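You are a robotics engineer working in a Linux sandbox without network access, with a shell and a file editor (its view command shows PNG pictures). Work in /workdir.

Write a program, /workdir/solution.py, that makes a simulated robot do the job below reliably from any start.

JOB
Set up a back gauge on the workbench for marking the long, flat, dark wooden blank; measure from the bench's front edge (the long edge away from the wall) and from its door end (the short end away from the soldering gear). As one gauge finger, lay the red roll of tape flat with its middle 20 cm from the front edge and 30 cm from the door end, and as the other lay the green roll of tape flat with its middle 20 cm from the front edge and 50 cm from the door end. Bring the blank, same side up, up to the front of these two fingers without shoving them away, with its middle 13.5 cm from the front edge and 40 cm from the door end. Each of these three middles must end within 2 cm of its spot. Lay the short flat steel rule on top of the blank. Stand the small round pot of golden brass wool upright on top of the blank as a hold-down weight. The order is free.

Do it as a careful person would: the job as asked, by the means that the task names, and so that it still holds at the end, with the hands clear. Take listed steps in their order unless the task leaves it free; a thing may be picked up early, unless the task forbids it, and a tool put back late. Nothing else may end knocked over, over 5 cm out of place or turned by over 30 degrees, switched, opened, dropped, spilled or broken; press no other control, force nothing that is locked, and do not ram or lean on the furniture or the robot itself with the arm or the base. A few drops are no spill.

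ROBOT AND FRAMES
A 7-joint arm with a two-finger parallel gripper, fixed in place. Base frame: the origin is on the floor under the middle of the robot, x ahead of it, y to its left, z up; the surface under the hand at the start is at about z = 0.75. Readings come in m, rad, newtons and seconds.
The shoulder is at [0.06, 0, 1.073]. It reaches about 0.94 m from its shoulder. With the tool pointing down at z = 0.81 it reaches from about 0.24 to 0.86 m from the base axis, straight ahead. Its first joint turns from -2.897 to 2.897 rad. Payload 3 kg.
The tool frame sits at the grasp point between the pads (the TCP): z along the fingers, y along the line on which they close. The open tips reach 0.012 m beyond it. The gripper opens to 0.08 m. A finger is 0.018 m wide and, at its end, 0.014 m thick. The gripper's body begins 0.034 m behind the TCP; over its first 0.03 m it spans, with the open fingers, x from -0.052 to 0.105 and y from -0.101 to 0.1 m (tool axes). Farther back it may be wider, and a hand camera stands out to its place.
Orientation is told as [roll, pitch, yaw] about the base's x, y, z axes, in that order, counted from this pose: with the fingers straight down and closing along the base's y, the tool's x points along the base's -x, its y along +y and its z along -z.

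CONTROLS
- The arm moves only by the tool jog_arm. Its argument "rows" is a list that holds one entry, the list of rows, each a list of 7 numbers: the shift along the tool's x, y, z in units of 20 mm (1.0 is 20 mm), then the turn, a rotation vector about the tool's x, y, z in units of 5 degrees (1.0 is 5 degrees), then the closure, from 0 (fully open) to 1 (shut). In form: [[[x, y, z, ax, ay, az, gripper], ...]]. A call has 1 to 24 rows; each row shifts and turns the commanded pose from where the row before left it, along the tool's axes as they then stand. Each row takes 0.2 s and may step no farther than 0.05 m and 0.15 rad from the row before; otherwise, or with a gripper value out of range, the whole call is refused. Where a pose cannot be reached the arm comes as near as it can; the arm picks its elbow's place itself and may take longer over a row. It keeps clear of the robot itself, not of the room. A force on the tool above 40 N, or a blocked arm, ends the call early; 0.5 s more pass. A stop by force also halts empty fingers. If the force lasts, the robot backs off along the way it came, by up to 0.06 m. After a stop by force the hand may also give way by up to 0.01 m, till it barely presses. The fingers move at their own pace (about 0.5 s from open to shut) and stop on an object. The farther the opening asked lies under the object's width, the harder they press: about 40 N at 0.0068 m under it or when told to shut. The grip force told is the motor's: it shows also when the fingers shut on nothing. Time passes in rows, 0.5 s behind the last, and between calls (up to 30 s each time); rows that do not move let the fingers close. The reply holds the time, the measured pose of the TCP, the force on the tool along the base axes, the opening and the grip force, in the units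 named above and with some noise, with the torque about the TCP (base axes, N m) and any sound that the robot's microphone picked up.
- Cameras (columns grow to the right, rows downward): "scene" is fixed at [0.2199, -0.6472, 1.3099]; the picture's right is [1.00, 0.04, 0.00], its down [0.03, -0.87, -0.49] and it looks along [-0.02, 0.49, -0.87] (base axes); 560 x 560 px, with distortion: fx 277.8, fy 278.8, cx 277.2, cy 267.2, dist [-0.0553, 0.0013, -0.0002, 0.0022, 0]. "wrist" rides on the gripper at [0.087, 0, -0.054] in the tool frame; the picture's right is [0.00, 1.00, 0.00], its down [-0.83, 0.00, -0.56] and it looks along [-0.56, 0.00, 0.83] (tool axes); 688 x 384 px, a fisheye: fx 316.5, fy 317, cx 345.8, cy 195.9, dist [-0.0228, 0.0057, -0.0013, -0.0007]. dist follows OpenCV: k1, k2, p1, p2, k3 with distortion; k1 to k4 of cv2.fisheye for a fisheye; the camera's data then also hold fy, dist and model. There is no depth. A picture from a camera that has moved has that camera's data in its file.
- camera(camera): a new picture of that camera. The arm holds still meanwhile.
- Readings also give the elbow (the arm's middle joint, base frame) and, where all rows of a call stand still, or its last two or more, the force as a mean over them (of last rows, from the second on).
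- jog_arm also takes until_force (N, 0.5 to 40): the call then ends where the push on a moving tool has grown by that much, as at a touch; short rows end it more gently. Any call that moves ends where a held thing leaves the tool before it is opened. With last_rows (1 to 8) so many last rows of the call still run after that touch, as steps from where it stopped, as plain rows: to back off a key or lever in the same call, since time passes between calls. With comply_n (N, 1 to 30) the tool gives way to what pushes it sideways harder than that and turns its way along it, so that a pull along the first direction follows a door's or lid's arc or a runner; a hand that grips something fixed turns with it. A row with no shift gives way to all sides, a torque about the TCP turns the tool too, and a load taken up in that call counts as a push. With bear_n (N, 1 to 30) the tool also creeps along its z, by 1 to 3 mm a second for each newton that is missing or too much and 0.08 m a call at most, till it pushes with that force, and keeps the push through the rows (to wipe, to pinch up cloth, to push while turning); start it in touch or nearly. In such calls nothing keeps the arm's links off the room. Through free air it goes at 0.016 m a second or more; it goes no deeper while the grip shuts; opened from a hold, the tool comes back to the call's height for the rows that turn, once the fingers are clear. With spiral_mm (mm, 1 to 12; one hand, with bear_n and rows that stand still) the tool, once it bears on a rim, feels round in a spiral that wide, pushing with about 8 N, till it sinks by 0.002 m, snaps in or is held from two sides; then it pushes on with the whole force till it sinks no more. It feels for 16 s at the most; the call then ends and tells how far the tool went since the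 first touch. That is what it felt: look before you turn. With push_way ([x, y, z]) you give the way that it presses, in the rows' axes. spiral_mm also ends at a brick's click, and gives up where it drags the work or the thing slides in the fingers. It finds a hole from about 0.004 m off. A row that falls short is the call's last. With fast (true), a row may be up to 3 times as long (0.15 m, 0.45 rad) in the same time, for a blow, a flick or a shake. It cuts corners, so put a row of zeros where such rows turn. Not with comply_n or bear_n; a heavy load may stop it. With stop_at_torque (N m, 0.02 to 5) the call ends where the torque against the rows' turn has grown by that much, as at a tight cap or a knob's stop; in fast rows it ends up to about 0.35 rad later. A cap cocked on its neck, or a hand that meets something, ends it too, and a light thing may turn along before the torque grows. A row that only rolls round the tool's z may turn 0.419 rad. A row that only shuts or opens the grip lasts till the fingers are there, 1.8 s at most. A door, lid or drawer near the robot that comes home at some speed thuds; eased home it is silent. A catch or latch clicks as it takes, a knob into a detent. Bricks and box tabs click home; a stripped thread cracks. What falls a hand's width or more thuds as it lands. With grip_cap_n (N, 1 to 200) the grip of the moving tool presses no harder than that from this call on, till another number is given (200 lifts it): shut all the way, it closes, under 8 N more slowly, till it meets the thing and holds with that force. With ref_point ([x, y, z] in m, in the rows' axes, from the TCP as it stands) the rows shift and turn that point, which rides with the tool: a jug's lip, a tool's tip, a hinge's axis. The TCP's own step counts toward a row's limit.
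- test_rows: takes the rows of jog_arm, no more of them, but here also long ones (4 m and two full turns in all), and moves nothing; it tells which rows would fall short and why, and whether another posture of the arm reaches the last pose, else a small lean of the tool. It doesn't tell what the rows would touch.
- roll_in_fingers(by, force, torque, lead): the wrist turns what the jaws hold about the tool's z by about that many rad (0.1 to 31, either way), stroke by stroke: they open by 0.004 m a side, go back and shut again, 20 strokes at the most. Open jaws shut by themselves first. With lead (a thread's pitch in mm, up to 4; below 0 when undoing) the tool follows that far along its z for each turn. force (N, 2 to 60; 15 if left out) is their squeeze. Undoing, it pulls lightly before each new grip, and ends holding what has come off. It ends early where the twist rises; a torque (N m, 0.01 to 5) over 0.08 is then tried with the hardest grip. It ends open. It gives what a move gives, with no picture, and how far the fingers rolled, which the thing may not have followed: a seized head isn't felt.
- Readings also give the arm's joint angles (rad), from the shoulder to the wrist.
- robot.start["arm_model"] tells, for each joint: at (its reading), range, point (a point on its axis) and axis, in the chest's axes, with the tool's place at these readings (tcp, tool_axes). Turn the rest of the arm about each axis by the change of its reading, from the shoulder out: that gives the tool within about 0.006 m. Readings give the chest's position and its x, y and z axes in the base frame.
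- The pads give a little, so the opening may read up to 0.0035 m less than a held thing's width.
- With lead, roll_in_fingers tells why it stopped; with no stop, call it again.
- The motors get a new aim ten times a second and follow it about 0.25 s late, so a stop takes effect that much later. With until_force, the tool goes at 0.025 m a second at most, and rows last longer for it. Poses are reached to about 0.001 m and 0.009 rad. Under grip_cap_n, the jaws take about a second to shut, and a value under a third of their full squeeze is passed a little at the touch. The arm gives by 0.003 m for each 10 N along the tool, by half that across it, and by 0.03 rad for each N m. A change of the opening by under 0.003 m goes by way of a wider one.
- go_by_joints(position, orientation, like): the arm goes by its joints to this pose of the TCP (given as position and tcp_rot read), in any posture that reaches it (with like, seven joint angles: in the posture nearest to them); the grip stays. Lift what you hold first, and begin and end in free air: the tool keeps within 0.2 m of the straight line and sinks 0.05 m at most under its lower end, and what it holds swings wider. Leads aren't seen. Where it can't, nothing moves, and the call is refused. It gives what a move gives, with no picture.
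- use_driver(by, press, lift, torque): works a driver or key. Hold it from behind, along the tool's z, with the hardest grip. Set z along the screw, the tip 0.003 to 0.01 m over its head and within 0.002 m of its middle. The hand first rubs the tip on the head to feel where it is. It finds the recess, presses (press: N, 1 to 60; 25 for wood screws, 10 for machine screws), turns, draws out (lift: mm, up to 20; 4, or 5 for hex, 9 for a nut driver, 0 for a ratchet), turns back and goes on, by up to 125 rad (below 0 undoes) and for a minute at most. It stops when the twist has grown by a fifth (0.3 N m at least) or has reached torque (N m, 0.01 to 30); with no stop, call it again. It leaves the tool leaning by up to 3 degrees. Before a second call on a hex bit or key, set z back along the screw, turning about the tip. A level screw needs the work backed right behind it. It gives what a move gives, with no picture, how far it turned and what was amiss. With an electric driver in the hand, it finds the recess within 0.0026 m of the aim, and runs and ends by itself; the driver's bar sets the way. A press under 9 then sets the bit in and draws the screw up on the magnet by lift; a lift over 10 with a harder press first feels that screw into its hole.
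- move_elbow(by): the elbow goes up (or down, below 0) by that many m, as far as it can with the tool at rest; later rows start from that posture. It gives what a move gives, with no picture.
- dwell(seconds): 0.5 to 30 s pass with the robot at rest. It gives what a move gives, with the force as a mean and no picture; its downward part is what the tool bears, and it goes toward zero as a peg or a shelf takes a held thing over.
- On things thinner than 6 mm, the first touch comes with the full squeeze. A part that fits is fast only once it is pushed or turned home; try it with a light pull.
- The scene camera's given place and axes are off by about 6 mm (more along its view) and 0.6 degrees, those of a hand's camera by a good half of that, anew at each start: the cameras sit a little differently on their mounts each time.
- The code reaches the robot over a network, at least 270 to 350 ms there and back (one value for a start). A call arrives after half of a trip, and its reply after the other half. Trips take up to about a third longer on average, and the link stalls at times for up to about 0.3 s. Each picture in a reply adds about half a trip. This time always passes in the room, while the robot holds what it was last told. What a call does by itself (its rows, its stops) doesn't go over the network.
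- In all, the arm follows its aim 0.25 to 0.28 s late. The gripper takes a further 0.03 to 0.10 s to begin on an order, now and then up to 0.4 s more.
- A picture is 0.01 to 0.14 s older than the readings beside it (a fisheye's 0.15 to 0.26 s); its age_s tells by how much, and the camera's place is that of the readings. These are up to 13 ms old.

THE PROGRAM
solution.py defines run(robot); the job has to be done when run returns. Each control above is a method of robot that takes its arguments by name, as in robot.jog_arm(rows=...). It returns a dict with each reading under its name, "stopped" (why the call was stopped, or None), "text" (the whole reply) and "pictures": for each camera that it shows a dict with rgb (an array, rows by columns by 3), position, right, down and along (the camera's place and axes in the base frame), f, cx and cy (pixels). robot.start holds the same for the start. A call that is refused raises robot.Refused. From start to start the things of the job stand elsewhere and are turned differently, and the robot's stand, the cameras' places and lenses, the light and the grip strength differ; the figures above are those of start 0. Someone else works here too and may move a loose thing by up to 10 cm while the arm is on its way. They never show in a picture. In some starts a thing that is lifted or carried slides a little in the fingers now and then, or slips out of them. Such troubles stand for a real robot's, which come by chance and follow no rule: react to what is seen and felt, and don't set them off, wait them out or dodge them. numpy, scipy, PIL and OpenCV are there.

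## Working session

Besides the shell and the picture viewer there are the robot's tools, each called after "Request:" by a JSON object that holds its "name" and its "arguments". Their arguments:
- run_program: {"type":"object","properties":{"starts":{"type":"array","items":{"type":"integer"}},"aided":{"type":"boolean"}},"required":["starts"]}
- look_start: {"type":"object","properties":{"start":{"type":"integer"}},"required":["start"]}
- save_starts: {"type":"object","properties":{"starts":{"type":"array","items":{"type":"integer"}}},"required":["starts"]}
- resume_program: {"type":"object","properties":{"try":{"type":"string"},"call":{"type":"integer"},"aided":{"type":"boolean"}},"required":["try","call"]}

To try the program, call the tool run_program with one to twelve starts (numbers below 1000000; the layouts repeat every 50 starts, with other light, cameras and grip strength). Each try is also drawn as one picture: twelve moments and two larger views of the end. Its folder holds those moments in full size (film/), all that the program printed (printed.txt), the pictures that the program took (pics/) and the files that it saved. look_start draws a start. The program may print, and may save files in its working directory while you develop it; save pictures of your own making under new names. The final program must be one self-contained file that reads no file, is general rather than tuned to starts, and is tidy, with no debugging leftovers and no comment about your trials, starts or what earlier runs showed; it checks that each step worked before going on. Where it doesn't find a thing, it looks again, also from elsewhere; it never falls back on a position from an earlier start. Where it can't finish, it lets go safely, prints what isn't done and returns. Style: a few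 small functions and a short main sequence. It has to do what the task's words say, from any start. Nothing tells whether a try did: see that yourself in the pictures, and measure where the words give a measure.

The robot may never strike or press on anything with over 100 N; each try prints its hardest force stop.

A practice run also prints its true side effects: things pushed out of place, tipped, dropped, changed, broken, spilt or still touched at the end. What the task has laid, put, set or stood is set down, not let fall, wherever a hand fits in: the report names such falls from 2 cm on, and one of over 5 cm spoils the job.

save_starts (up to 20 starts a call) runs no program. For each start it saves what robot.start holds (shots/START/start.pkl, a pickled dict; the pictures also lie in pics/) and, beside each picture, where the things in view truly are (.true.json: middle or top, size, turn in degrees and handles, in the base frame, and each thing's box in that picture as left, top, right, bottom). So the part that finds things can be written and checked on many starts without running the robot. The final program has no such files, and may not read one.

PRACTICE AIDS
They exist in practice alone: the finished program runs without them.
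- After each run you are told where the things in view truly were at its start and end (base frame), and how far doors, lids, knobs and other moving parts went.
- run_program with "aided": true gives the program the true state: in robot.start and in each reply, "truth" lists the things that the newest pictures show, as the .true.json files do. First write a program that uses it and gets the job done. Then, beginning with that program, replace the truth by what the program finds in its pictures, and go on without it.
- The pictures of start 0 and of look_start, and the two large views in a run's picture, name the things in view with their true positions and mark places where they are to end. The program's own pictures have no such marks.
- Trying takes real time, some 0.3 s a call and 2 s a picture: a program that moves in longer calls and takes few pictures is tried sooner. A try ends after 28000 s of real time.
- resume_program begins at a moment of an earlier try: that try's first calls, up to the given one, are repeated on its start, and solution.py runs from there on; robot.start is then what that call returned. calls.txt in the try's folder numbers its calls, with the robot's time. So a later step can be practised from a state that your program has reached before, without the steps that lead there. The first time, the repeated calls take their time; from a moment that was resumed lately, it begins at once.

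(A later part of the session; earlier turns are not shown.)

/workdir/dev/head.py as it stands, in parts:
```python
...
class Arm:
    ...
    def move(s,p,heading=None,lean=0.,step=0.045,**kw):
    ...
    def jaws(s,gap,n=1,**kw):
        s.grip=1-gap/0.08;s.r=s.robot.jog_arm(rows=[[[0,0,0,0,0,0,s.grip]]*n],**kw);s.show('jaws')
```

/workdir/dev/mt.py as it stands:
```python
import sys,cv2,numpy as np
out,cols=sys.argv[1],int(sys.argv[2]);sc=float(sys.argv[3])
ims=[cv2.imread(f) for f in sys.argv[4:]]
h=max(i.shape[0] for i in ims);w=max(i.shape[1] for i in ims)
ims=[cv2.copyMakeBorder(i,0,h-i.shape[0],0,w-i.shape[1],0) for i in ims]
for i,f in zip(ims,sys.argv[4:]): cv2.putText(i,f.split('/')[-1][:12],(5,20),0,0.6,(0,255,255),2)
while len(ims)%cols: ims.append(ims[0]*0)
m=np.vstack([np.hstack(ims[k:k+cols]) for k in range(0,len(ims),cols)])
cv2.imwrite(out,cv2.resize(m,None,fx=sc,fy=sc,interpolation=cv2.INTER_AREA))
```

```bash
cd /workdir; grep -E "==|dwell|^\[|jaws|back" runs/007_start4/printed.txt | cut -c1-150 | head -36; sed -n 69,72p runs/005_start4/calls.txt
```

```text
== try 0 0 0
[0.4656 0.5805 0.7623]
jaws 127.1  [0.4653 0.5797 0.7634] [0.0, 0.002, -0.782] F [-1.3, -0.4, 4.4] [-0.01, -0.01, -0.02] 0.0 27.0 []
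dwell 132.7  [0.4677 0.5796 0.7905] [0.0, 0.002, -0.789] F [0.6, 0.2, -0.3] [-0.03, -0.01, -0.05] 0.0 26.6 []
[([0.468, 0.581, 0.751], -44.0, 0)]
jaws 138.7  [0.467  0.5804 0.7633] [0.003, -0.007, -0.791] F [-0.1, 0.0, 0.2] [0.0, 0.01, 0.05] 0.0362 0.1 []
== try 0 0.004 0.1
[0.4695 0.5822 0.7623]
jaws 145.7  [0.4694 0.5823 0.7623] [0.0, 0.002, -0.689] F [-0.1, -0.1, -0.8] [0.0, 0.05, 0.02] 0.0168 34.6 []
dwell 151.3  [0.4676 0.5803 0.7895] [-0.002, -0.003, -0.787] F [-0.6, -0.3, -1.2] [-0.01, 0.01, 0.02] 0.0168 35.0 []
[([0.468, 0.58, 0.777], -45.0, 2)]
jaws 156.7  [0.4685 0.5805 0.7717] [-0.003, -0.006, -0.785] F [1.1, -0.2, 0.6] [0.04, 0.03, 0.0] 0.0356 0.0 []
== try 0.0003 -0.003 0
[0.4637 0.5784 0.7625]
back 163.6  [0.4636 0.5787 0.7637] [0.005, -0.003, -0.785] F [-0.1, -0.2, -0.5] [0.01, 0.01, 0.0] 0.0356 0.0 []
jaws 164.9  [0.4638 0.5799 0.7633] [0.0, 0.0, -0.785] F [-0.2, -1.1, 0.9] [-0.01, 0.01, 0.03] 0.0007 35.6 []
dwell 170.5  [0.4674 0.5794 0.7899] [0.0, 0.0, -0.785] F [-0.3, -1.1, -0.1] [0.01, 0.02, -0.02] 0.0007 35.6 []
[([0.467, 0.58, 0.792], -45.0, 90)]
jaws 176.6  [0.4679 0.581  0.7636] [0.0, 0.0, -0.789] F [0.3, 0.6, -0.4] [-0.03, -0.01, 0.03] 0.0358 0.1 []
== try 0.0006 0 0
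[0.4653 0.5811 0.7623]
back 183.3  [0.4654 0.581  0.7623] [0.0, 0.0, -0.782] F [-0.1, -0.2, -0.3] [-0.02, 0.0, -0.04] 0.0358 0.1 []
jaws 184.7  [0.4654 0.581  0.7623] [0.0, 0.0, -0.782] F [-0.8, 0.2, -1.0] [0.0, -0.02, 0.03] 0.0008 35.4 []
dwell 190.5  [0.4678 0.5802 0.7898] [0.002, 0.0, -0.78] F [-0.1, 0.0, 0.0] [0.03, 0.02, -0.01] 0.0008 34.7 []
[([0.468, 0.579, 0.787], -45.0, 90)]
jaws 196.9  [0.4679 0.5803 0.7632] [0.002, 0.0, -0.78] F [0.8, -0.3, -0.2] [0.03, -0.02, -0.01] 0.0355 0.0 []
== try 0 0 0.4
[0.4669 0.58   0.7622]
jaws 204.4  [0.468  0.5795 0.7624] [0.0, 0.002, -0.386] F [-0.8, -0.3, -1.1] [-0.01, -0.01, 0.02] 0.0008 35.1 []
dwell 210.0  [0.4667 0.5801 0.7902] [0.005, -0.009, -0.78] F [-0.2, 0.2, -0.2] [0.0, 0.01, -0.01] 0.0008 35.0 []
[([0.468, 0.579, 0.787], -45.0, 90)]
jaws 216.8  [0.4663 0.5809 0.7635] [0.0, 0.0, -0.78] F [0.7, -0.2, 0.5] [-0.01, -0.01, 0.03] 0.0358 0.0 []
== try 0.0003 0.003 0
[0.4687 0.5841 0.7623]
back 223.7  [0.4686 0.5842 0.7623] [0.0, 0.0, -0.789] F [0.3, -0.6, -0.3] [-0.02, 0.0, 0.01] 0.0358 0.1 []
jaws 224.9  [0.4686 0.5842 0.7623] [0.0, 0.0, -0.789] F [-0.8, -0.1, -1.2] [-0.01, 0.0, 0.01] 0.0009 34.9 []
69 119.0 s jog_arm
70 120.9 s jog_arm
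71 121.3 s camera
72 124.5 s jog_arm
```

```bash
cd /workdir; python3 - <<'E'
head=open('dev/head.py').read()
open('solution.py','w').write(head+'''
def run(robot):
    a=Arm(robot);Z=np.array([0,0,1.]);a.show=lambda *k:None
    def rule():
        r=robot.camera(camera='wrist');t=[t for t in r['truth'] if 'rule' in t['name']][0];return np.array(t['centre']),np.radians((t['yaw']+90)%180-90),t['tilt']
    home=np.array([0.47,0.55,0.75]);a.grip=0.55
    a.move([0.47,0.59,0.85],0.)
    rng=np.random.default_rng(1)
    def rows(gs,**kw):
        a.r=robot.jog_arm(rows=[[[0,0,0,0,0,0,1-g/0.08] for g in gs]],**kw);a.grip=1-gs[-1]/0.08
        return (a.r['stopped'] or '')[:50],a.p[2],a.r['wrist_force'][2],a.r['finger_gap'],a.r['finger_force']
    for k in range(16):
        mode=k%4
        c,yaw,tilt=rule();c[2]=0.75
        if tilt>20: print('flipped');break
        off=rng.uniform(-.003,.003);dh=rng.uniform(-.05,.05)
        print('== try',mode,round(off,4),round(dh,3))
        p=c+off*np.array([-np.sin(yaw),np.cos(yaw),0])
        a.move(p+Z*0.03,yaw+dh);a.move(p+Z*0.017);a.move(p+Z*0.008,step=0.001,until_force=3)
        if mode==0:
            print(rows([0.036]*3,bear_n=5));print(rows([0.032,0.028,0.024,0.02,0.016,0.016],bear_n=5))
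        if mode==1:
            a.r=robot.jog_arm(rows=[[[0,0,0.002/0.02,0,0,0,a.grip]]]);print(a.r['wrist_force']);print(rows([0.032,0.028,0.024,0.02,0.016,0.016]))
        if mode==2:
            a.r=robot.jog_arm(rows=[[[0,0,0.002/0.02,0,0,0,a.grip]]]);print(a.r['wrist_force']);print(rows([0.0],grip_cap_n=7))
        if mode==3:
            a.r=robot.jog_arm(rows=[[[0,0,0.004/0.02,0,0,0,a.grip]]]);print(a.r['wrist_force']);print(rows([0.032,0.028,0.024,0.02,0.015,0.015]))
        a.move(a.p+Z*0.03,0.,step=0.01);a.move(home+Z*0.04);print('held',a.r['finger_gap'],a.r['finger_force'],rule(),a.p)
        a.move(home+Z*0.017);a.move(home+Z*0.008,step=0.001,until_force=3);a.move(a.p+Z*0.001);a.jaws(0.036,grip_cap_n=200);a.move(home+Z*0.06)
''')
E
```

```text
(no output)
```

Request:
{"name": "run_program", "arguments": {"starts": [6], "aided": true}}

```text
start 6: the program ran to its end; ended at 307 s after 226 calls; force stops 7, the hardest at 46 N; side effects: none; picture: runs/008_start6/film.png
truly, at the start (base frame, m): insulating tape middle [0.38, 0.57, 0.759], turned 0.0 degrees; workbench front top [0.42, 0.37, 0.75], turned 0.0 degrees; insulating tape middle [0.28, 0.57, 0.759], turned 0.0 degrees; dark timber offcut middle [0.743, 0.363, 0.765], turned 0.0 degrees; steel rule middle [0.47, 0.59, 0.751], turned 0.0 degrees; brass wool tip cleaner middle [0.503, 0.519, 0.763], turned -3.0 degrees; desoldering pump middle [0.175, 0.673, 0.759], turned 55.0 degrees; pump release button middle [0.186, 0.689, 0.771], slid to -0.0 (shut 0.0, open 0.002); pump plunger middle [0.199, 0.708, 0.763], slid to 0.034 (shut 0.0, open 0.036); tweezers leg middle [0.34, 0.714, 0.755], turned to -0.0 degrees (shut 0.0, open 4.0); steel tweezers middle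 [0.342, 0.703, 0.751], turned -83.0 degrees; blown fuse middle [0.28, 0.738, 0.756], turned 76.0 degrees
truly, at the end (base frame, m): insulating tape middle [0.379, 0.57, 0.759], turned 0.0 degrees; workbench front top [0.42, 0.37, 0.75], turned 0.0 degrees; insulating tape middle [0.28, 0.57, 0.759], turned 0.0 degrees; dark timber offcut middle [0.743, 0.363, 0.765], turned 0.0 degrees; steel rule middle [0.47, 0.55, 0.761], turned 0.0 degrees; brass wool tip cleaner middle [0.54, 0.556, 0.763], turned -2.0 degrees; player front panel middle [0.58, 0.67, 0.789], turned 86.0 degrees; red lead plug middle [0.508, 0.727, 0.789], turned -23.0 degrees; black lead plug middle [0.492, 0.734, 0.789], turned -23.0 degrees; large cross screwdriver middle [0.626, 0.623, 0.795], turned -88.0 degrees; tweezers leg middle [0.34, 0.714, 0.755], turned to -0.0 degrees (shut 0.0, open 4.0); steel tweezers middle [0.342, 0.703, 0.751], turned -83.0 degrees; meter dial middle [0.508, 0.774, 0.796], turned to 90.0 degrees (shut 0.0, open 180.0); red test probe middle [0.396, 0.746, 0.755], turned -65.0 degrees; black test probe middle [0.415, 0.752, 0.755], turned -65.0 degrees; red test lead middle [0.405, 0.766, 0.763]
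truly, parts that move: pump release button slides from 0 (shut) to 2 (open) mm: -0 at the start, -0 to -0 on the way, -0 at the end; pump plunger slides from 0 (shut) to 36 (open) mm: 34 at the start, 34 to 34 on the way, 34 at the end; tweezers leg turns from 0 (shut) to 4 (open) degrees: -0 at the start, -0 to -0 on the way, -0 at the end; meter dial turns from 0 (shut) to 180 (open) degrees: 90 at the start, 90 to 90 on the way, 90 at the end
0156 0.1 (array([0.469, 0.567, 0.751]), np.float64(0.4014257279586958), 0) [0.4703 0.5504 0.7892]
== try 0 0.0003 -0.047
('', np.float64(0.7819), 5.6, 0.0372, 1.2)
('', np.float64(0.7819), 3.4, 0.0165, 0.7)
held 0.0164 0.0 (array([0.468, 0.571, 0.751]), np.float64(0.47123889803846897), 0) [0.4711 0.5504 0.7908]
== try 1 0.0015 0.004
[0.1, 0.2, 6.9]
('', np.float64(0.7817), 7.0, 0.0161, 1.4)
held 0.0162 0.0 (array([0.467, 0.577, 0.751]), np.float64(0.5585053606381855), 0) [0.4697 0.5507 0.7896]
== try 2 -0.001 0.029
[-2.9, -2.1, 7.8]
('', np.float64(0.7821), 8.2, 0.0001, 2.2)
held 0.0001 0.0 (array([0.461, 0.587, 0.751]), np.float64(0.7853981633974483), 0) [0.4711 0.5502 0.7912]
== try 3 -0.0012 -0.005
[-2.7, -2.8, 8.8]
('', np.float64(0.7816), 9.0, 0.0154, 2.1)
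held 0.015 0.0 (array([0.459, 0.593, 0.751]), np.float64(0.767944870877505), 0) [0.4703 0.5494 0.7907]
== try 0 -0.0022 -0.01
('', np.float64(0.7818), 5.0, 0.0361, 0.5)
('', np.float64(0.7818), 3.0, 0.0162, 0.3)
held 0.0159 0.0 (array([0.459, 0.593, 0.751]), np.float64(0.767944870877505), 0) [0.4701 0.5523 0.7898]
== try 1 -0.0018 -0.024
[-2.0, -2.0, 8.4]
('', np.float64(0.7818), 7.1, 0.0161, 1.0)
held 0.0157 0.0 (array([0.456, 0.596, 0.751]), np.float64(0.8377580409572782), 0) [0.47   0.5511 0.7915]
== try 2 0.0015 -0.022
[-1.2, -1.9, 3.1]
('', np.float64(0.7621), 5.3, 0.0175, 9.2)
held 0.0021 0.0 (array([0.457, 0.551, 0.751]), np.float64(0.4363323129985824), 0) [0.4695 0.5503 0.7901]
== try 3 -0.0001 0.048
[-2.3, -2.8, 8.5]
('stopped in row 2: the force on the tool passed its', np.float64(0.7623), 0.2, 0.0279, 0.0)
held 0.0146 0.1 (array([0.46 , 0.551, 0.751]), np.float64(-0.4537856055185257), 0) [0.47   0.5504 0.7913]
== try 0 0.0028 0.022
('', np.float64(0.7622), 5.8, 0.0369, 0.6)
('stopped in row 2: the force on the tool passed its', np.float64(0.7622), 0.1, 0.0279, 0.4)
held 0.0174 5.4 (array([0.468, 0.551, 0.779]), np.float64(0.0), 9) [0.4694 0.5512 0.7906]
== try 1 0.0002 -0.022
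[-0.4, -0.7, 4.5]
('', np.float64(0.7624), 4.6, 0.0175, 10.7)
held 0.0175 10.2 (array([0.468, 0.55 , 0.789]), np.float64(0.0), 12) [0.4693 0.5505 0.7897]
== try 2 -0.002 0.047
[-2.1, -2.6, 4.2]
('', np.float64(0.7623), 5.4, 0.0179, 7.8)
held 0.0178 7.5 (array([0.47 , 0.55 , 0.789]), np.float64(0.0), 12) [0.4688 0.5502 0.7898]
== try 3 0.0001 -0.038
[-3.1, -3.6, 7.5]
('', np.float64(0.7623), 9.7, 0.0175, 14.2)
held 0.0172 14.1 (array([0.47 , 0.55 , 0.789]), np.float64(0.017453292519943295), 13) [0.4706 0.5506 0.7901]
```

```bash
cd /workdir; head -18 runs/008_start6/printed.txt | sed 's/np.float64//g' | cut -c1-150; cd runs/008_start6/pics; ls *wrist.png | wc -l; python3 ../../../dev/mt.py ../../../dev/m.png 2 0.8 $(ls *wrist.png | sed -n '2,5p;30p;33p')
```

```text
== try 0 0.0001 0.045
('', (0.7624), 6.3, 0.0359, 0.1)
('', (0.7624), 6.1, 0.0173, 10.3)
held 0.0174 10.1 (array([0.469, 0.549, 0.779]), (0.0), 0) [0.4701 0.549  0.7905]
== try 1 -0.0021 0.045
[-1.6, -1.3, 4.2]
('', (0.7825), 3.7, 0.0155, 0.1)
held 0.0154 0.1 (array([0.472, 0.555, 0.751]), (0.19198621771937624), 0) [0.4704 0.5497 0.7899]
== try 2 -0.0011 -0.008
[-1.5, 1.6, 5.9]
('', (0.7825), 8.0, 0.0001, 7.2)
held 0.0001 6.6 (array([0.471, 0.561, 0.751]), (0.3141592653589793), 0) [0.4705 0.5496 0.7901]
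== try 3 0.002 -0.009
[-0.7, -3.1, 10.3]
('', (0.7831), 9.0, 0.0161, 1.9)
held 0.0156 0.1 (array([0.469, 0.567, 0.751]), (0.4014257279586958), 0) [0.4703 0.5504 0.7892]
== try 0 0.0003 -0.047
('', (0.7819), 5.6, 0.0372, 1.2)
33
```

View /workdir/dev/m.png

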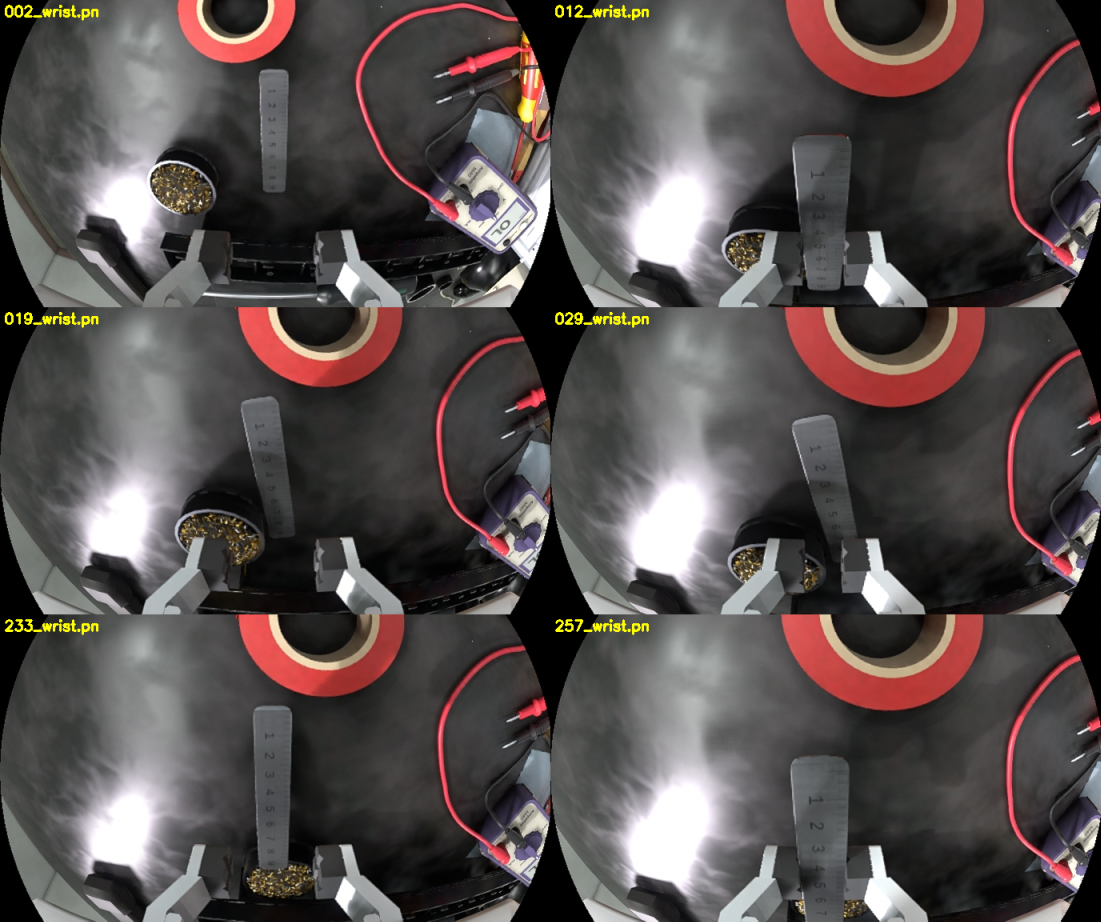

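```bash
cd /workdir; python3 - <<'E'
head=open('dev/head.py').read()
open('solution.py','w').write(head+'''
def run(robot):
    a=Arm(robot);Z=np.array([0,0,1.]);a.show=lambda *k:None
    def rule():
        r=robot.camera(camera='wrist');t=[t for t in r['truth'] if 'rule' in t['name']][0];return np.array(t['centre']),np.radians((t['yaw']+90)%180-90),t['tilt']
    home=np.array([0.38,0.40,0.75]);a.grip=0.55
    a.move([0.47,0.59,0.85],0.)
    rng=np.random.default_rng(1)
    def rows(gs,**kw):
        t=a.r['time'];a.r=robot.jog_arm(rows=[[[0,0,0,0,0,0,1-g/0.08] for g in gs]],**kw);a.grip=1-gs[-1]/0.08
        return (a.r['stopped'] or '')[:50],float(a.p[2]),a.r['wrist_force'][2],a.r['finger_gap'],a.r['finger_force'],round(a.r['time']-t,1)
    for k in range(25):
        pre,cap=[(0.002,7),(0.001,7),(0.002,4),(0.0,7),(0.003,7)][k%5]
        c,yaw,tilt=rule();c[2]=0.75
        if tilt>20: print('flipped');break
        off=rng.uniform(-.004,.004);dh=rng.uniform(-.08,.08)
        p=c+off*np.array([-np.sin(yaw),np.cos(yaw),0])
        a.move(p+Z*0.03,yaw+dh);a.move(p+Z*0.017);a.move(p+Z*0.008,step=0.001,until_force=3)
        a.r=robot.jog_arm(rows=[[[0,0,pre/0.02,0,0,0,a.grip]]]);f=a.r['wrist_force'][2]
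        r1=rows([0.012],grip_cap_n=cap);r2=rows([0.012],grip_cap_n=20)
        a.move(a.p+Z*0.04,0.,step=0.01);a.move(home+Z*0.05);q=rule()
        print(pre,cap,round(off,4),round(dh,2),'F',f,r1,r2[3:5],'held',a.r['finger_gap'],(q[0]-a.p).round(3),q[2])
        a.move(home+Z*0.017);a.move(home+Z*0.008,step=0.001,until_force=3);a.move(a.p+Z*0.0015);a.jaws(0.036,grip_cap_n=200);a.move(home+Z*0.06)
''')
E
```

```text
(no output)
```

Request:
{"name": "run_program", "arguments": {"starts": [6], "aided": true}}

```text
start 6: the program ran to its end; ended at 655 s after 410 calls; force stops 3, the hardest at 46 N; side effects: none; picture: runs/009_start6/film.png
truly, at the start (base frame, m): insulating tape middle [0.38, 0.57, 0.759], turned 0.0 degrees; workbench front top [0.42, 0.37, 0.75], turned 0.0 degrees; insulating tape middle [0.28, 0.57, 0.759], turned 0.0 degrees; dark timber offcut middle [0.743, 0.363, 0.765], turned 0.0 degrees; steel rule middle [0.47, 0.59, 0.751], turned 0.0 degrees; brass wool tip cleaner middle [0.503, 0.519, 0.763], turned -3.0 degrees; desoldering pump middle [0.175, 0.673, 0.759], turned 55.0 degrees; pump release button middle [0.186, 0.689, 0.771], slid to -0.0 (shut 0.0, open 0.002); pump plunger middle [0.199, 0.708, 0.763], slid to 0.034 (shut 0.0, open 0.036); tweezers leg middle [0.34, 0.714, 0.755], turned to -0.0 degrees (shut 0.0, open 4.0); steel tweezers middle [0.342, 0.703, 0.751], turned -83.0 degrees; blown fuse middle [0.28, 0.738, 0.756], turned 76.0 degrees
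truly, at the end (base frame, m): insulating tape middle [0.38, 0.57, 0.759], turned 0.0 degrees; workbench front top [0.42, 0.37, 0.75], turned 0.0 degrees; insulating tape middle [0.28, 0.57, 0.759], turned 0.0 degrees; dark timber offcut middle [0.743, 0.363, 0.765], turned 0.0 degrees; steel rule middle [0.589, 0.667, 0.751], turned 0.0 degrees; brass wool tip cleaner middle [0.598, 0.627, 0.763], turned -9.0 degrees; tweezers leg middle [0.34, 0.714, 0.755], turned to -0.0 degrees (shut 0.0, open 4.0); steel tweezers middle [0.342, 0.703, 0.751], turned -83.0 degrees; desoldering pump middle [0.175, 0.673, 0.759], turned 55.0 degrees; red lead plug middle [0.508, 0.727, 0.789], turned -23.0 degrees; player front panel middle [0.599, 0.68, 0.789], turned 88.0 degrees; black lead plug middle [0.492, 0.734, 0.789], turned -23.0 degrees; blown fuse middle [0.28, 0.738, 0.756], turned 76.0 degrees; pump plunger middle [0.199, 0.708, 0.763], slid to 0.034 (shut 0.0, open 0.036); red test probe middle [0.396, 0.746, 0.755], turned -65.0 degrees; black test probe middle [0.415, 0.752, 0.755], turned -65.0 degrees
truly, parts that move: pump release button slides from 0 (shut) to 2 (open) mm: -0 at the start, -0 to -0 on the way, -0 at the end; pump plunger slides from 0 (shut) to 36 (open) mm: 34 at the start, 34 to 34 on the way, 34 at the end; tweezers leg turns from 0 (shut) to 4 (open) degrees: -0 at the start, -0 to -0 on the way, -0 at the end; meter dial turns from 0 (shut) to 180 (open) degrees: 90 at the start, 90 to 90 on the way, 90 at the end; select button slides from 0 (shut) to 2 (open) mm: -0 at the start, -0 to -0 on the way, -0 at the end
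6 -0.051] 0
0.0 7 0.0026 -0.01 F 0.7 ('', 0.7858, 2.3, 0.0143, 0.0, 2.9) (0.012, 0.5) held 0.012 [ 0.206  0.254 -0.05 ] 0
0.003 7 0.0004 -0.08 F 6.1 ('', 0.7826, 7.8, 0.0126, 1.8, 2.6) (0.0125, 1.4) held 0.0123 [ 0.208  0.261 -0.052] 0
0.002 7 0.002 0.01 F 4.7 ('', 0.7823, 5.0, 0.0135, 0.1, 3.0) (0.0118, 0.6) held 0.0118 [ 0.209  0.266 -0.05 ] 0
0.001 7 -0.0014 0.05 F 4.8 ('', 0.7824, 5.7, 0.0131, 0.5, 2.3) (0.0131, 0.8) held 0.0127 [ 0.209  0.264 -0.049] 0
0.002 4 -0.0016 -0.01 F 6.0 ('', 0.7823, 7.3, 0.0122, 1.2, 3.0) (0.0121, 0.4) held 0.0117 [ 0.212  0.265 -0.049] 0
0.0 7 -0.0029 -0.02 F -0.1 ('', 0.7815, 0.3, 0.0114, 0.1, 2.5) (0.0114, 0.0) held 0.0114 [ 0.209  0.267 -0.049] 0
0.003 7 -0.0024 -0.04 F 0.7 ('', 0.7782, 0.4, 0.0128, 0.1, 3.3) (0.0128, 0.1) held 0.0128 [ 0.21   0.265 -0.047] 0
0.002 7 0.002 -0.04 F 0.4 ('', 0.7805, 0.4, 0.0119, 0.1, 2.2) (0.0119, 0.1) held 0.0119 [ 0.212  0.265 -0.049] 0
0.001 7 -0.0001 0.08 F 0.3 ('', 0.7787, 0.1, 0.0124, 0.1, 2.7) (0.0124, 0.1) held 0.0124 [ 0.211  0.268 -0.05 ] 0
0.002 4 0.0037 0.04 F -0.5 ('', 0.7794, 0.5, 0.0109, 0.2, 2.4) (0.0109, 0.1) held 0.0109 [ 0.21   0.267 -0.049] 0
0.0 7 0.0003 -0.04 F -0.3 ('', 0.7804, 0.1, 0.0116, 0.0, 3.0) (0.0116, 0.0) held 0.0116 [ 0.209  0.268 -0.052] 0
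0.003 7 -0.0027 0.08 F -0.7 ('', 0.7697, -0.6, 0.0128, 0.0, 3.0) (0.0121, 0.0) held 0.0121 [ 0.209  0.266 -0.048] 0
0.002 7 0.0001 -0.06 F 0.4 ('', 0.7794, -0.5, 0.012, 0.1, 2.2) (0.012, 0.1) held 0.012 [ 0.209  0.268 -0.049] 0
0.001 7 0.001 0.04 F -0.5 ('', 0.7794, 0.6, 0.0121, 0.1, 2.2) (0.0121, 0.1) held 0.0121 [ 0.209  0.265 -0.049] 0
0.002 4 0.0009 0.07 F 0.2 ('', 0.7778, -0.3, 0.0114, 0.1, 2.4) (0.0114, 0.1) held 0.0114 [ 0.206  0.268 -0.05 ] 0
0.0 7 -0.0037 0.0 F -0.3 ('', 0.7797, 0.4, 0.0124, 0.0, 2.3) (0.0124, 0.0) held 0.0124 [ 0.209  0.264 -0.05 ] 0
0.003 7 -0.0003 -0.07 F 0.3 ('', 0.773, 0.4, 0.012, 0.0, 2.3) (0.012, 0.1) held 0.012 [ 0.209  0.27  -0.046] 0
0.002 7 0.0011 0.06 F 0.2 ('', 0.777, 0.1, 0.0123, 0.0, 2.3) (0.0123, 0.1) held 0.0123 [ 0.207  0.27  -0.048] 0
0.001 7 0.0007 -0.04 F -0.2 ('', 0.7807, -1.2, 0.012, 0.1, 2.4) (0.012, 0.1) held 0.012 [ 0.209  0.269 -0.049] 0
0.002 4 0.0027 0.0 F -0.6 ('', 0.778, 0.0, 0.0111, 0.0, 2.4) (0.0111, 0.0) held 0.0111 [ 0.212  0.268 -0.048] 0
0.0 7 0.0001 0.04 F -0.5 ('', 0.7797, 0.5, 0.0122, 0.1, 2.2) (0.0122, 0.0) held 0.0122 [ 0.21   0.266 -0.051] 0
0.003 7 -0.0028 0.05 F 1.0 ('', 0.775, 0.9, 0.0126, 0.0, 2.5) (0.0126, 0.0) held 0.0126 [ 0.209  0.266 -0.049] 0
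```

```bash
cd /workdir; cat runs/009_start6/printed.txt | cut -c1-150
```

```text
0.002 7 0.0001 0.07 F 2.5 ('', 0.7624, 5.3, 0.0118, 1.0, 2.2) (0.0118, 0.2) held 0.0118 [ 0.17   0.175 -0.05 ] 0
0.001 7 -0.0028 0.07 F 2.5 ('', 0.7882, 3.0, 0.0136, 0.8, 2.4) (0.0119, 0.1) held 0.0119 [ 0.178  0.197 -0.05 ] 0
0.002 4 -0.0015 -0.01 F 2.4 ('', 0.788, 8.6, 0.0194, 4.6, 5.9) (0.013, 1.5) held 0.0125 [ 0.194  0.236 -0.051] 0
0.0 7 0.0026 -0.01 F 0.7 ('', 0.7858, 2.3, 0.0143, 0.0, 2.9) (0.012, 0.5) held 0.012 [ 0.206  0.254 -0.05 ] 0
0.003 7 0.0004 -0.08 F 6.1 ('', 0.7826, 7.8, 0.0126, 1.8, 2.6) (0.0125, 1.4) held 0.0123 [ 0.208  0.261 -0.052] 0
0.002 7 0.002 0.01 F 4.7 ('', 0.7823, 5.0, 0.0135, 0.1, 3.0) (0.0118, 0.6) held 0.0118 [ 0.209  0.266 -0.05 ] 0
0.001 7 -0.0014 0.05 F 4.8 ('', 0.7824, 5.7, 0.0131, 0.5, 2.3) (0.0131, 0.8) held 0.0127 [ 0.209  0.264 -0.049] 0
0.002 4 -0.0016 -0.01 F 6.0 ('', 0.7823, 7.3, 0.0122, 1.2, 3.0) (0.0121, 0.4) held 0.0117 [ 0.212  0.265 -0.049] 0
0.0 7 -0.0029 -0.02 F -0.1 ('', 0.7815, 0.3, 0.0114, 0.1, 2.5) (0.0114, 0.0) held 0.0114 [ 0.209  0.267 -0.049] 0
0.003 7 -0.0024 -0.04 F 0.7 ('', 0.7782, 0.4, 0.0128, 0.1, 3.3) (0.0128, 0.1) held 0.0128 [ 0.21   0.265 -0.047] 0
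0.002 7 0.002 -0.04 F 0.4 ('', 0.7805, 0.4, 0.0119, 0.1, 2.2) (0.0119, 0.1) held 0.0119 [ 0.212  0.265 -0.049] 0
0.001 7 -0.0001 0.08 F 0.3 ('', 0.7787, 0.1, 0.0124, 0.1, 2.7) (0.0124, 0.1) held 0.0124 [ 0.211  0.268 -0.05 ] 0
0.002 4 0.0037 0.04 F -0.5 ('', 0.7794, 0.5, 0.0109, 0.2, 2.4) (0.0109, 0.1) held 0.0109 [ 0.21   0.267 -0.049] 0
0.0 7 0.0003 -0.04 F -0.3 ('', 0.7804, 0.1, 0.0116, 0.0, 3.0) (0.0116, 0.0) held 0.0116 [ 0.209  0.268 -0.052] 0
0.003 7 -0.0027 0.08 F -0.7 ('', 0.7697, -0.6, 0.0128, 0.0, 3.0) (0.0121, 0.0) held 0.0121 [ 0.209  0.266 -0.048] 0
0.002 7 0.0001 -0.06 F 0.4 ('', 0.7794, -0.5, 0.012, 0.1, 2.2) (0.012, 0.1) held 0.012 [ 0.209  0.268 -0.049] 0
0.001 7 0.001 0.04 F -0.5 ('', 0.7794, 0.6, 0.0121, 0.1, 2.2) (0.0121, 0.1) held 0.0121 [ 0.209  0.265 -0.049] 0
0.002 4 0.0009 0.07 F 0.2 ('', 0.7778, -0.3, 0.0114, 0.1, 2.4) (0.0114, 0.1) held 0.0114 [ 0.206  0.268 -0.05 ] 0
0.0 7 -0.0037 0.0 F -0.3 ('', 0.7797, 0.4, 0.0124, 0.0, 2.3) (0.0124, 0.0) held 0.0124 [ 0.209  0.264 -0.05 ] 0
0.003 7 -0.0003 -0.07 F 0.3 ('', 0.773, 0.4, 0.012, 0.0, 2.3) (0.012, 0.1) held 0.012 [ 0.209  0.27  -0.046] 0
0.002 7 0.0011 0.06 F 0.2 ('', 0.777, 0.1, 0.0123, 0.0, 2.3) (0.0123, 0.1) held 0.0123 [ 0.207  0.27  -0.048] 0
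0.001 7 0.0007 -0.04 F -0.2 ('', 0.7807, -1.2, 0.012, 0.1, 2.4) (0.012, 0.1) held 0.012 [ 0.209  0.269 -0.049] 0
0.002 4 0.0027 0.0 F -0.6 ('', 0.778, 0.0, 0.0111, 0.0, 2.4) (0.0111, 0.0) held 0.0111 [ 0.212  0.268 -0.048] 0
0.0 7 0.0001 0.04 F -0.5 ('', 0.7797, 0.5, 0.0122, 0.1, 2.2) (0.0122, 0.0) held 0.0122 [ 0.21   0.266 -0.051] 0
0.003 7 -0.0028 0.05 F 1.0 ('', 0.775, 0.9, 0.0126, 0.0, 2.5) (0.0126, 0.0) held 0.0126 [ 0.209  0.266 -0.049] 0
```

```bash
cd /workdir; head -16 runs/009_start6/calls.txt | tr '\n' ';'; cd runs/009_start6/pics; python3 ../../../dev/mt.py ../../../dev/m.png 2 0.7 $(ls *wrist.png | sed -n '2,5p')
```

```text
1 2.3 s jog_arm;2 2.7 s camera;3 4.2 s jog_arm;4 5.3 s jog_arm;5 7.8 s jog_arm;6 8.9 s jog_arm;7 11.1 s jog_arm;8 12.2 s jog_arm;9 14.1 s jog_arm;10 16.7 s jog_arm;11 17.1 s camera;12 18.2 s jog_arm;13 20.7 s jog_arm;14 21.8 s jog_arm;15 23.1 s jog_arm;16 24.3 s jog_arm;
```

View /workdir/dev/m.png

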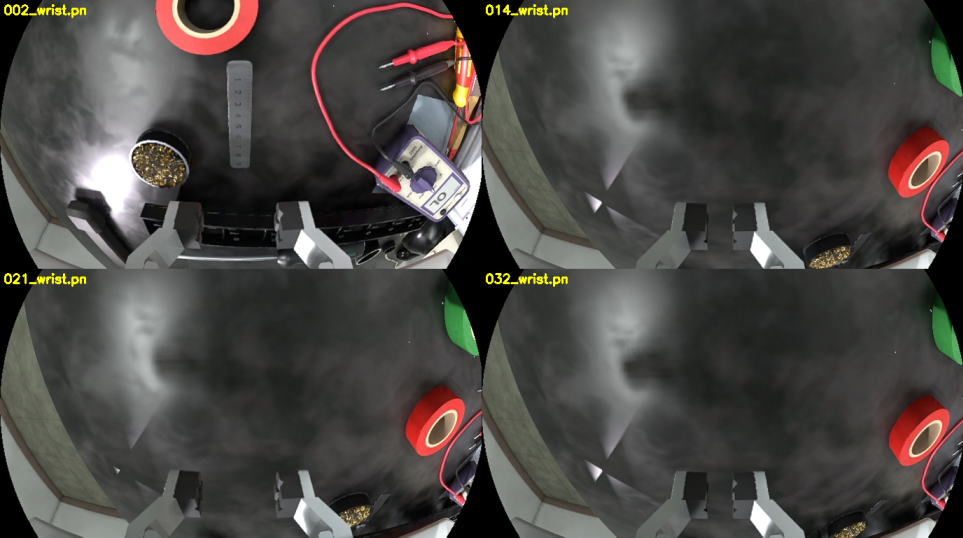

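```bash
cd /workdir; cat > dev/arm.py <<'E'
import numpy as np
from scipy.spatial.transform import Rotation
np.set_printoptions(precision=4,suppress=True,linewidth=200)
BENCH_Z = 0.75
UP = np.array([0.0, 0.0, 1.0])
SHOULDER = np.array([0.06, 0.0, 1.073])
TOOL_DOWN = Rotation.from_euler("y", np.pi)

def bearing(point):
    return np.arctan2(point[1] - SHOULDER[1], point[0] - SHOULDER[0])

def wrist_heading(heading, point):
    base = bearing(point) - np.radians(135)
    return base + (heading - base) % (2 * np.pi)

class Arm:
    def __init__(self, robot):
        self.robot, self.state, self.closure = robot, robot.start, 0.0
        self.aim, self.turn = self.measured()

    def measured(self):
        return np.array(self.state["position"], float), Rotation.from_euler("xyz", self.state["tcp_rot"])

    @property
    def point(self):
        return self.measured()[0]

    def move(self, point, heading=None, lean=None, step=0.045, **options):
        yaw, pitch, _ = self.turn.as_euler("ZYX")
        start = np.array([*self.aim, wrist_heading(yaw, self.aim), pitch])
        end = np.array([*point, start[3] if heading is None else wrist_heading(heading, point), pitch if lean is None else -lean])
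        count = int(np.ceil(max(np.linalg.norm((end - start)[:3]) / step, np.linalg.norm((end - start)[3:]) / min(0.13, 8*step), 1)))
        poses = np.linspace(start, end, count + 1)[1:]
        for first in range(0, count, 24):
            rows = []
            for pose in poses[first:first + 24]:
                turn = Rotation.from_euler("ZY", pose[3:])
                to_tool = (self.turn * TOOL_DOWN).inv()
                rows.append([*to_tool.apply(pose[:3] - self.aim) / 0.02, *(to_tool * turn * TOOL_DOWN).as_rotvec() / np.radians(5), self.closure])
                self.aim, self.turn = pose[:3], turn
            self.state = self.robot.jog_arm(rows=[np.array(rows).tolist()], **options)
            point, turn = self.measured()
            share = 1.0 if self.state["stopped"] else 0.25
            self.aim = self.aim + share * (point - self.aim)
            self.turn = Rotation.from_rotvec(share * (turn * self.turn.inv()).as_rotvec()) * self.turn
            if self.state["stopped"]:
                return False
        return True

    def jaws(self, gap, force=200):
        self.closure = 1 - gap / 0.08
        self.state = self.robot.jog_arm(rows=[[[0, 0, 0, 0, 0, 0, self.closure]]], grip_cap_n=force)
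        if self.state["stopped"]:
            self.aim, self.turn = self.measured()
E
cat dev/arm.py > solution.py; cat >> solution.py <<'E'
def run(robot):
    a=Arm(robot);Z=UP
    def rule():
        r=robot.camera(camera='wrist');t=[t for t in r['truth'] if 'rule' in t['name']][0];return np.array(t['centre']),np.radians((t['yaw']+90)%180-90),t['tilt']
    home=np.array([0.38,0.40,0.75]);a.closure=0.55
    a.move([0.47,0.59,0.85],0.)
    c,yaw,tilt=rule();c[2]=0.75
    a.move(c+Z*0.03);c,yaw,tilt=rule();print(c);c[2]=0.75
    a.jaws(0.04)
    a.move(c+Z*0.02,yaw+np.pi/2,0.);print('touch',a.move(c+Z*0.008,step=0.001,until_force=3),a.point)
    a.move(a.aim-Z*0.002);print(a.state['wrist_force'])
    print(a.move(a.aim+[-0.0,-0.10,0],step=0.005),a.state['wrist_force'],a.point,rule())
    print(a.move(a.aim+[-0.05,-0.05,0],yaw+np.pi/2+0.8,step=0.005),a.state['wrist_force'],a.point,rule())
    a.move(a.point+Z*0.06,step=0.02);a.jaws(0.036)
    rng=np.random.default_rng(1)
    for k in range(18):
        pre,cap,lean=[(0.002,7,0),(0.001,7,0),(0.002,7,0.21),(0.0,7,0),(0.003,7,0),(0.001,7,0.21)][k%6]
        c,yaw,tilt=rule();c[2]=0.75
        if tilt>20 or np.linalg.norm(c-home)>0.12: print('flipped or away',c,tilt);break
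        off=rng.uniform(-.004,.004);dh=rng.uniform(-.08,.08)
        p=c+off*np.array([-np.sin(yaw),np.cos(yaw),0])
        a.move(p+Z*0.03,yaw+dh,lean);a.move(p+Z*0.018);a.move(p+Z*0.008,step=0.001,until_force=3);z=a.point[2]
        a.move(a.aim-Z*pre);f=a.state['wrist_force'][2]
        a.jaws(0.012,cap);r1=(a.state['stopped'] or '')[:40],float(a.point[2]),a.state['finger_gap'],a.state['finger_force']
        a.jaws(0.012,20)
        a.move(a.aim+Z*0.04,0.,step=0.01);a.move(home+Z*0.05);q=rule()
        print(pre,cap,lean,round(off,4),round(dh,2),z,'F',f,r1,'held',a.state['finger_gap'],(q[0]-a.point).round(3),q[2])
        a.move(home+Z*0.018);a.move(home+Z*0.008,step=0.001,until_force=3);a.move(a.aim+Z*0.0015);a.jaws(0.036);a.move(home+Z*0.06)
E
```

```text
(no output)
```

Request:
{"name": "run_program", "arguments": {"starts": [6], "aided": true}}

```text
start 6: the program ran to its end; ended at 28 s after 15 calls; force stops 0; side effects: player front was pushed out of place; picture: runs/010_start6/film.png
truly, at the start (base frame, m): insulating tape middle [0.38, 0.57, 0.759], turned 0.0 degrees; workbench front top [0.42, 0.37, 0.75], turned 0.0 degrees; insulating tape middle [0.28, 0.57, 0.759], turned 0.0 degrees; dark timber offcut middle [0.743, 0.363, 0.765], turned 0.0 degrees; steel rule middle [0.47, 0.59, 0.751], turned 0.0 degrees; brass wool tip cleaner middle [0.503, 0.519, 0.763], turned -3.0 degrees; desoldering pump middle [0.175, 0.673, 0.759], turned 55.0 degrees; pump release button middle [0.186, 0.689, 0.771], slid to -0.0 (shut 0.0, open 0.002); pump plunger middle [0.199, 0.708, 0.763], slid to 0.034 (shut 0.0, open 0.036); tweezers leg middle [0.34, 0.714, 0.755], turned to -0.0 degrees (shut 0.0, open 4.0); steel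 tweezers middle [0.342, 0.703, 0.751], turned -83.0 degrees; blown fuse middle [0.28, 0.738, 0.756], turned 76.0 degrees
truly, at the end (base frame, m): insulating tape middle [0.38, 0.57, 0.759], turned 0.0 degrees; workbench front top [0.42, 0.37, 0.75], turned 0.0 degrees; insulating tape middle [0.28, 0.57, 0.759], turned 0.0 degrees; dark timber offcut middle [0.743, 0.363, 0.765], turned 0.0 degrees; steel rule middle [0.47, 0.58, 0.751], turned 1.0 degrees; brass wool tip cleaner middle [0.501, 0.447, 0.763], turned -1.0 degrees; player front panel middle [0.558, 0.578, 0.789], turned 85.0 degrees; tweezers leg middle [0.34, 0.714, 0.755], turned to -0.0 degrees (shut 0.0, open 4.0); steel tweezers middle [0.342, 0.703, 0.751], turned -83.0 degrees; red lead plug middle [0.508, 0.727, 0.789], turned -23.0 degrees; black lead plug middle [0.492, 0.734, 0.789], turned -23.0 degrees; large cross screwdriver middle [0.624, 0.624, 0.795], turned -89.0 degrees; red test probe middle [0.396, 0.746, 0.755], turned -65.0 degrees; black test probe middle [0.415, 0.752, 0.755], turned -65.0 degrees; red test lead middle [0.405, 0.766, 0.763]; blown fuse middle [0.28, 0.738, 0.756], turned 76.0 degrees
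truly, parts that move: pump release button slides from 0 (shut) to 2 (open) mm: -0 at the start, -0 to -0 on the way, -0 at the end; pump plunger slides from 0 (shut) to 36 (open) mm: 34 at the start, 34 to 34 on the way, 34 at the end; tweezers leg turns from 0 (shut) to 4 (open) degrees: -0 at the start, -0 to -0 on the way, -0 at the end; meter dial turns from 0 (shut) to 180 (open) degrees: 90 at the start, 90 to 90 on the way, 90 at the end
[0.47  0.59  0.751]
touch False [0.4704 0.591  0.7636]
[-0.3, 0.8, 3.3]
True [0.5, -0.2, 1.6] [0.4706 0.4898 0.7623] (array([0.47 , 0.58 , 0.751]), np.float64(0.017453292519943295), 0)
True [-0.6, -1.6, 2.5] [0.421  0.4395 0.7624] (array([0.47 , 0.58 , 0.751]), np.float64(0.017453292519943295), 0)
flipped or away [0.47 0.58 0.75] 0
```

```bash
cd /workdir; head -8 runs/010_start6/printed.txt | sed 's/np.float64//g' | cut -c1-170
```

```text
[0.47  0.59  0.751]
touch False [0.4704 0.591  0.7636]
[-0.3, 0.8, 3.3]
True [0.5, -0.2, 1.6] [0.4706 0.4898 0.7623] (array([0.47 , 0.58 , 0.751]), (0.017453292519943295), 0)
True [-0.6, -1.6, 2.5] [0.421  0.4395 0.7624] (array([0.47 , 0.58 , 0.751]), (0.017453292519943295), 0)
flipped or away [0.47 0.58 0.75] 0
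```

```bash
cd /workdir; python3 - <<'E'
s=open('solution.py').read()
a=s.index("    home=np.array");b=s.index("    rng=")
s=s[:a]+'''    y=-np.pi/4;u=np.array([np.cos(y),np.sin(y),0]);v=np.array([-u[1],u[0],0])
    c=np.array([0.407,0.57,0.75]);home=c-0.17*v;a.closure=0.55
    a.move(c+Z*0.1,y);c,yaw,tilt=rule();print(c);c[2]=0.75
    a.jaws(0.03)
    a.move(c+Z*0.02,y,0.);print('touch',a.move(c+Z*0.008,step=0.001,until_force=3),a.point)
    a.move(a.aim-Z*0.002);print(a.state['wrist_force'])
    print(a.move(a.aim-0.05*v,step=0.003),a.state['wrist_force'],a.point,rule())
    print(a.move(a.aim-0.1*v,step=0.005),a.state['wrist_force'],a.point,rule())
    print(a.move(a.aim-0.02*v,y+1.2,step=0.005),a.state['wrist_force'],a.point,rule())
    a.move(a.point+Z*0.06,step=0.02);a.jaws(0.036)
'''+s[b:]
s=s.replace("a.move(a.aim+Z*0.04,0.,step=0.01)","a.move(a.aim+Z*0.04,step=0.01)")
open('solution.py','w').write(s)
E
```

```text
(no output)
```

Request:
{"name": "run_program", "arguments": {"starts": [18], "aided": true}}

```text
start 18: the program ran to its end; ended at 439 s after 290 calls; force stops 5, the hardest at 40 N; side effects: none; picture: runs/011_start18/film.png
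truly, at the start (base frame, m): insulating tape middle [0.354, 0.594, 0.759], turned -45.0 degrees; workbench front top [0.24, 0.424, 0.75], turned -45.0 degrees; insulating tape middle [0.284, 0.646, 0.759], turned 69.0 degrees; dark timber offcut middle [0.482, 0.071, 0.765], turned -45.0 degrees; steel rule middle [0.407, 0.57, 0.751], turned 43.0 degrees; brass wool tip cleaner middle [0.453, 0.481, 0.763], turned -45.0 degrees; soldering iron middle [0.758, 0.256, 0.789], turned 45.0 degrees; solder reel middle [0.787, 0.182, 0.761], turned 45.0 degrees
truly, at the end (base frame, m): insulating tape middle [0.263, 0.556, 0.759], turned -58.0 degrees; workbench front top [0.24, 0.424, 0.75], turned -45.0 degrees; insulating tape middle [0.284, 0.646, 0.759], turned 69.0 degrees; dark timber offcut middle [0.482, 0.071, 0.765], turned -45.0 degrees; steel rule middle [0.287, 0.449, 0.751], turned 97.0 degrees; brass wool tip cleaner middle [0.453, 0.481, 0.763], turned -45.0 degrees; player front panel middle [0.565, 0.526, 0.789], turned 40.0 degrees; tweezers leg middle [0.428, 0.724, 0.755], turned to -0.0 degrees (shut 0.0, open 4.0); steel tweezers middle [0.421, 0.715, 0.751], turned -128.0 degrees; red lead plug middle [0.555, 0.614, 0.789], turned -68.0 degrees; black lead plug middle [0.548, 0.631, 0.789], turned -68.0 degrees; large cross screwdriver middle [0.564, 0.46, 0.795], turned -133.0 degrees; red test probe middle [0.489, 0.707, 0.755], turned -110.0 degrees; black test probe middle [0.507, 0.698, 0.755], turned -110.0 degrees; red test lead middle [0.51, 0.715, 0.763]; player top cover middle [0.641, 0.472, 0.765], turned -50.0 degrees
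truly, parts that move: tweezers leg turns from 0 (shut) to 4 (open) degrees: -0 at the start, -0 to -0 on the way, -0 at the end; meter dial turns from 0 (shut) to 180 (open) degrees: 90 at the start, 90 to 90 on the way, 90 at the end
[0.407 0.57  0.751]
touch False [0.4073 0.5706 0.7637]
[-0.8, -1.5, 2.9]
True [1.1, 1.0, 4.5] [0.3731 0.5352 0.7633] (array([0.38 , 0.542, 0.751]), np.float64(0.7504915783575618), 0)
True [0.6, 1.9, 5.3] [0.3018 0.4646 0.7635] (array([0.32 , 0.483, 0.751]), np.float64(0.7504915783575618), 0)
True [0.9, 1.4, 7.5] [0.2873 0.4507 0.7632] (array([0.29 , 0.48 , 0.751]), np.float64(1.4835298641951802), 0)
0.002 7 0 0.0001 0.07 0.7625 F 4.4 ('stopped in row 1: the force on the tool ', 0.7624, 0.0236, 0.0) held 0.0172 [-0.    -0.    -0.011] 0
0.001 7 0 -0.0028 0.07 0.7623 F 2.8 ('', 0.7622, 0.0176, 8.8) held 0.0169 [ 0.    -0.    -0.011] 0
0.002 7 0.21 -0.0015 -0.01 0.7639 F 4.8 ('', 0.7638, 0.0174, 7.2) held 0.0173 [ 0.    -0.001 -0.014] 0
0.0 7 0 0.0026 -0.01 0.7624 F -0.9 ('', 0.7625, 0.0176, 8.1) held 0.0167 [-0.    -0.    -0.012] 0
0.003 7 0 0.0004 -0.08 0.7624 F 9.1 ('stopped in row 1: the force on the tool ', 0.7624, 0.0341, 0.1) held 0.0172 [ 0.001  0.001 -0.011] 0
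0.001 7 0.21 0.002 0.01 0.764 F 3.1 ('', 0.764, 0.0177, 4.5) held 0.0171 [-0.     0.    -0.013] 0
0.002 7 0 -0.0014 0.05 0.7624 F 4.6 ('stopped in row 1: the force on the tool ', 0.7624, 0.0319, 0.0) held 0.0171 [ 0.    -0.001 -0.011] 0
0.001 7 0 -0.0016 -0.01 0.7622 F 3.5 ('stopped in row 1: the force on the tool ', 0.7622, 0.0265, 0.0) held 0.0171 [ 0.     0.    -0.011] 0
0.002 7 0.21 -0.0029 -0.02 0.7639 F 6.0 ('', 0.7638, 0.0172, 6.9) held 0.0169 [ 0.001  0.001 -0.013] 0
0.0 7 0 -0.0024 -0.04 0.7621 F 1.5 ('', 0.7623, 0.0172, 10.3) held 0.0171 [ 0.    -0.001 -0.011] 0
0.003 7 0 0.002 -0.04 0.7624 F 7.8 ('stopped in row 1: the force on the tool ', 0.7621, 0.0331, 0.0) held 0.0172 [-0.    -0.001 -0.011] 0
0.001 7 0.21 -0.0001 0.08 0.7638 F 1.4 ('', 0.7638, 0.0173, 8.5) held 0.0171 [ 0.     0.001 -0.013] 0
0.002 7 0 0.0037 0.04 0.7624 F 4.4 ('', 0.7623, 0.0178, 5.6) held 0.0169 [-0.    -0.001 -0.011] 0
0.001 7 0 0.0003 -0.04 0.7622 F 2.5 ('', 0.7624, 0.0173, 7.9) held 0.0171 [-0.001 -0.001 -0.012] 0
0.002 7 0.21 -0.0027 0.08 0.7639 F 6.6 ('', 0.7637, 0.0176, 8.7) held 0.0126 [-0.    0.   -0.05] 0
0.0 7 0 0.0001 -0.06 0.7624 F 0.0 ('', 0.7624, 0.0174, 8.7) held 0.017 [ 0.     0.001 -0.011] 0
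0.003 7 0 0.001 0.04 0.7624 F 7.5 ('', 0.7621, 0.0172, 9.4) held 0.0171 [-0.    -0.    -0.012] 0
0.001 7 0.21 0.0009 0.07 0.7639 F 3.1 ('', 0.764, 0.0174, 9.2) held 0.0169 [-0.    -0.001 -0.013] 0
```

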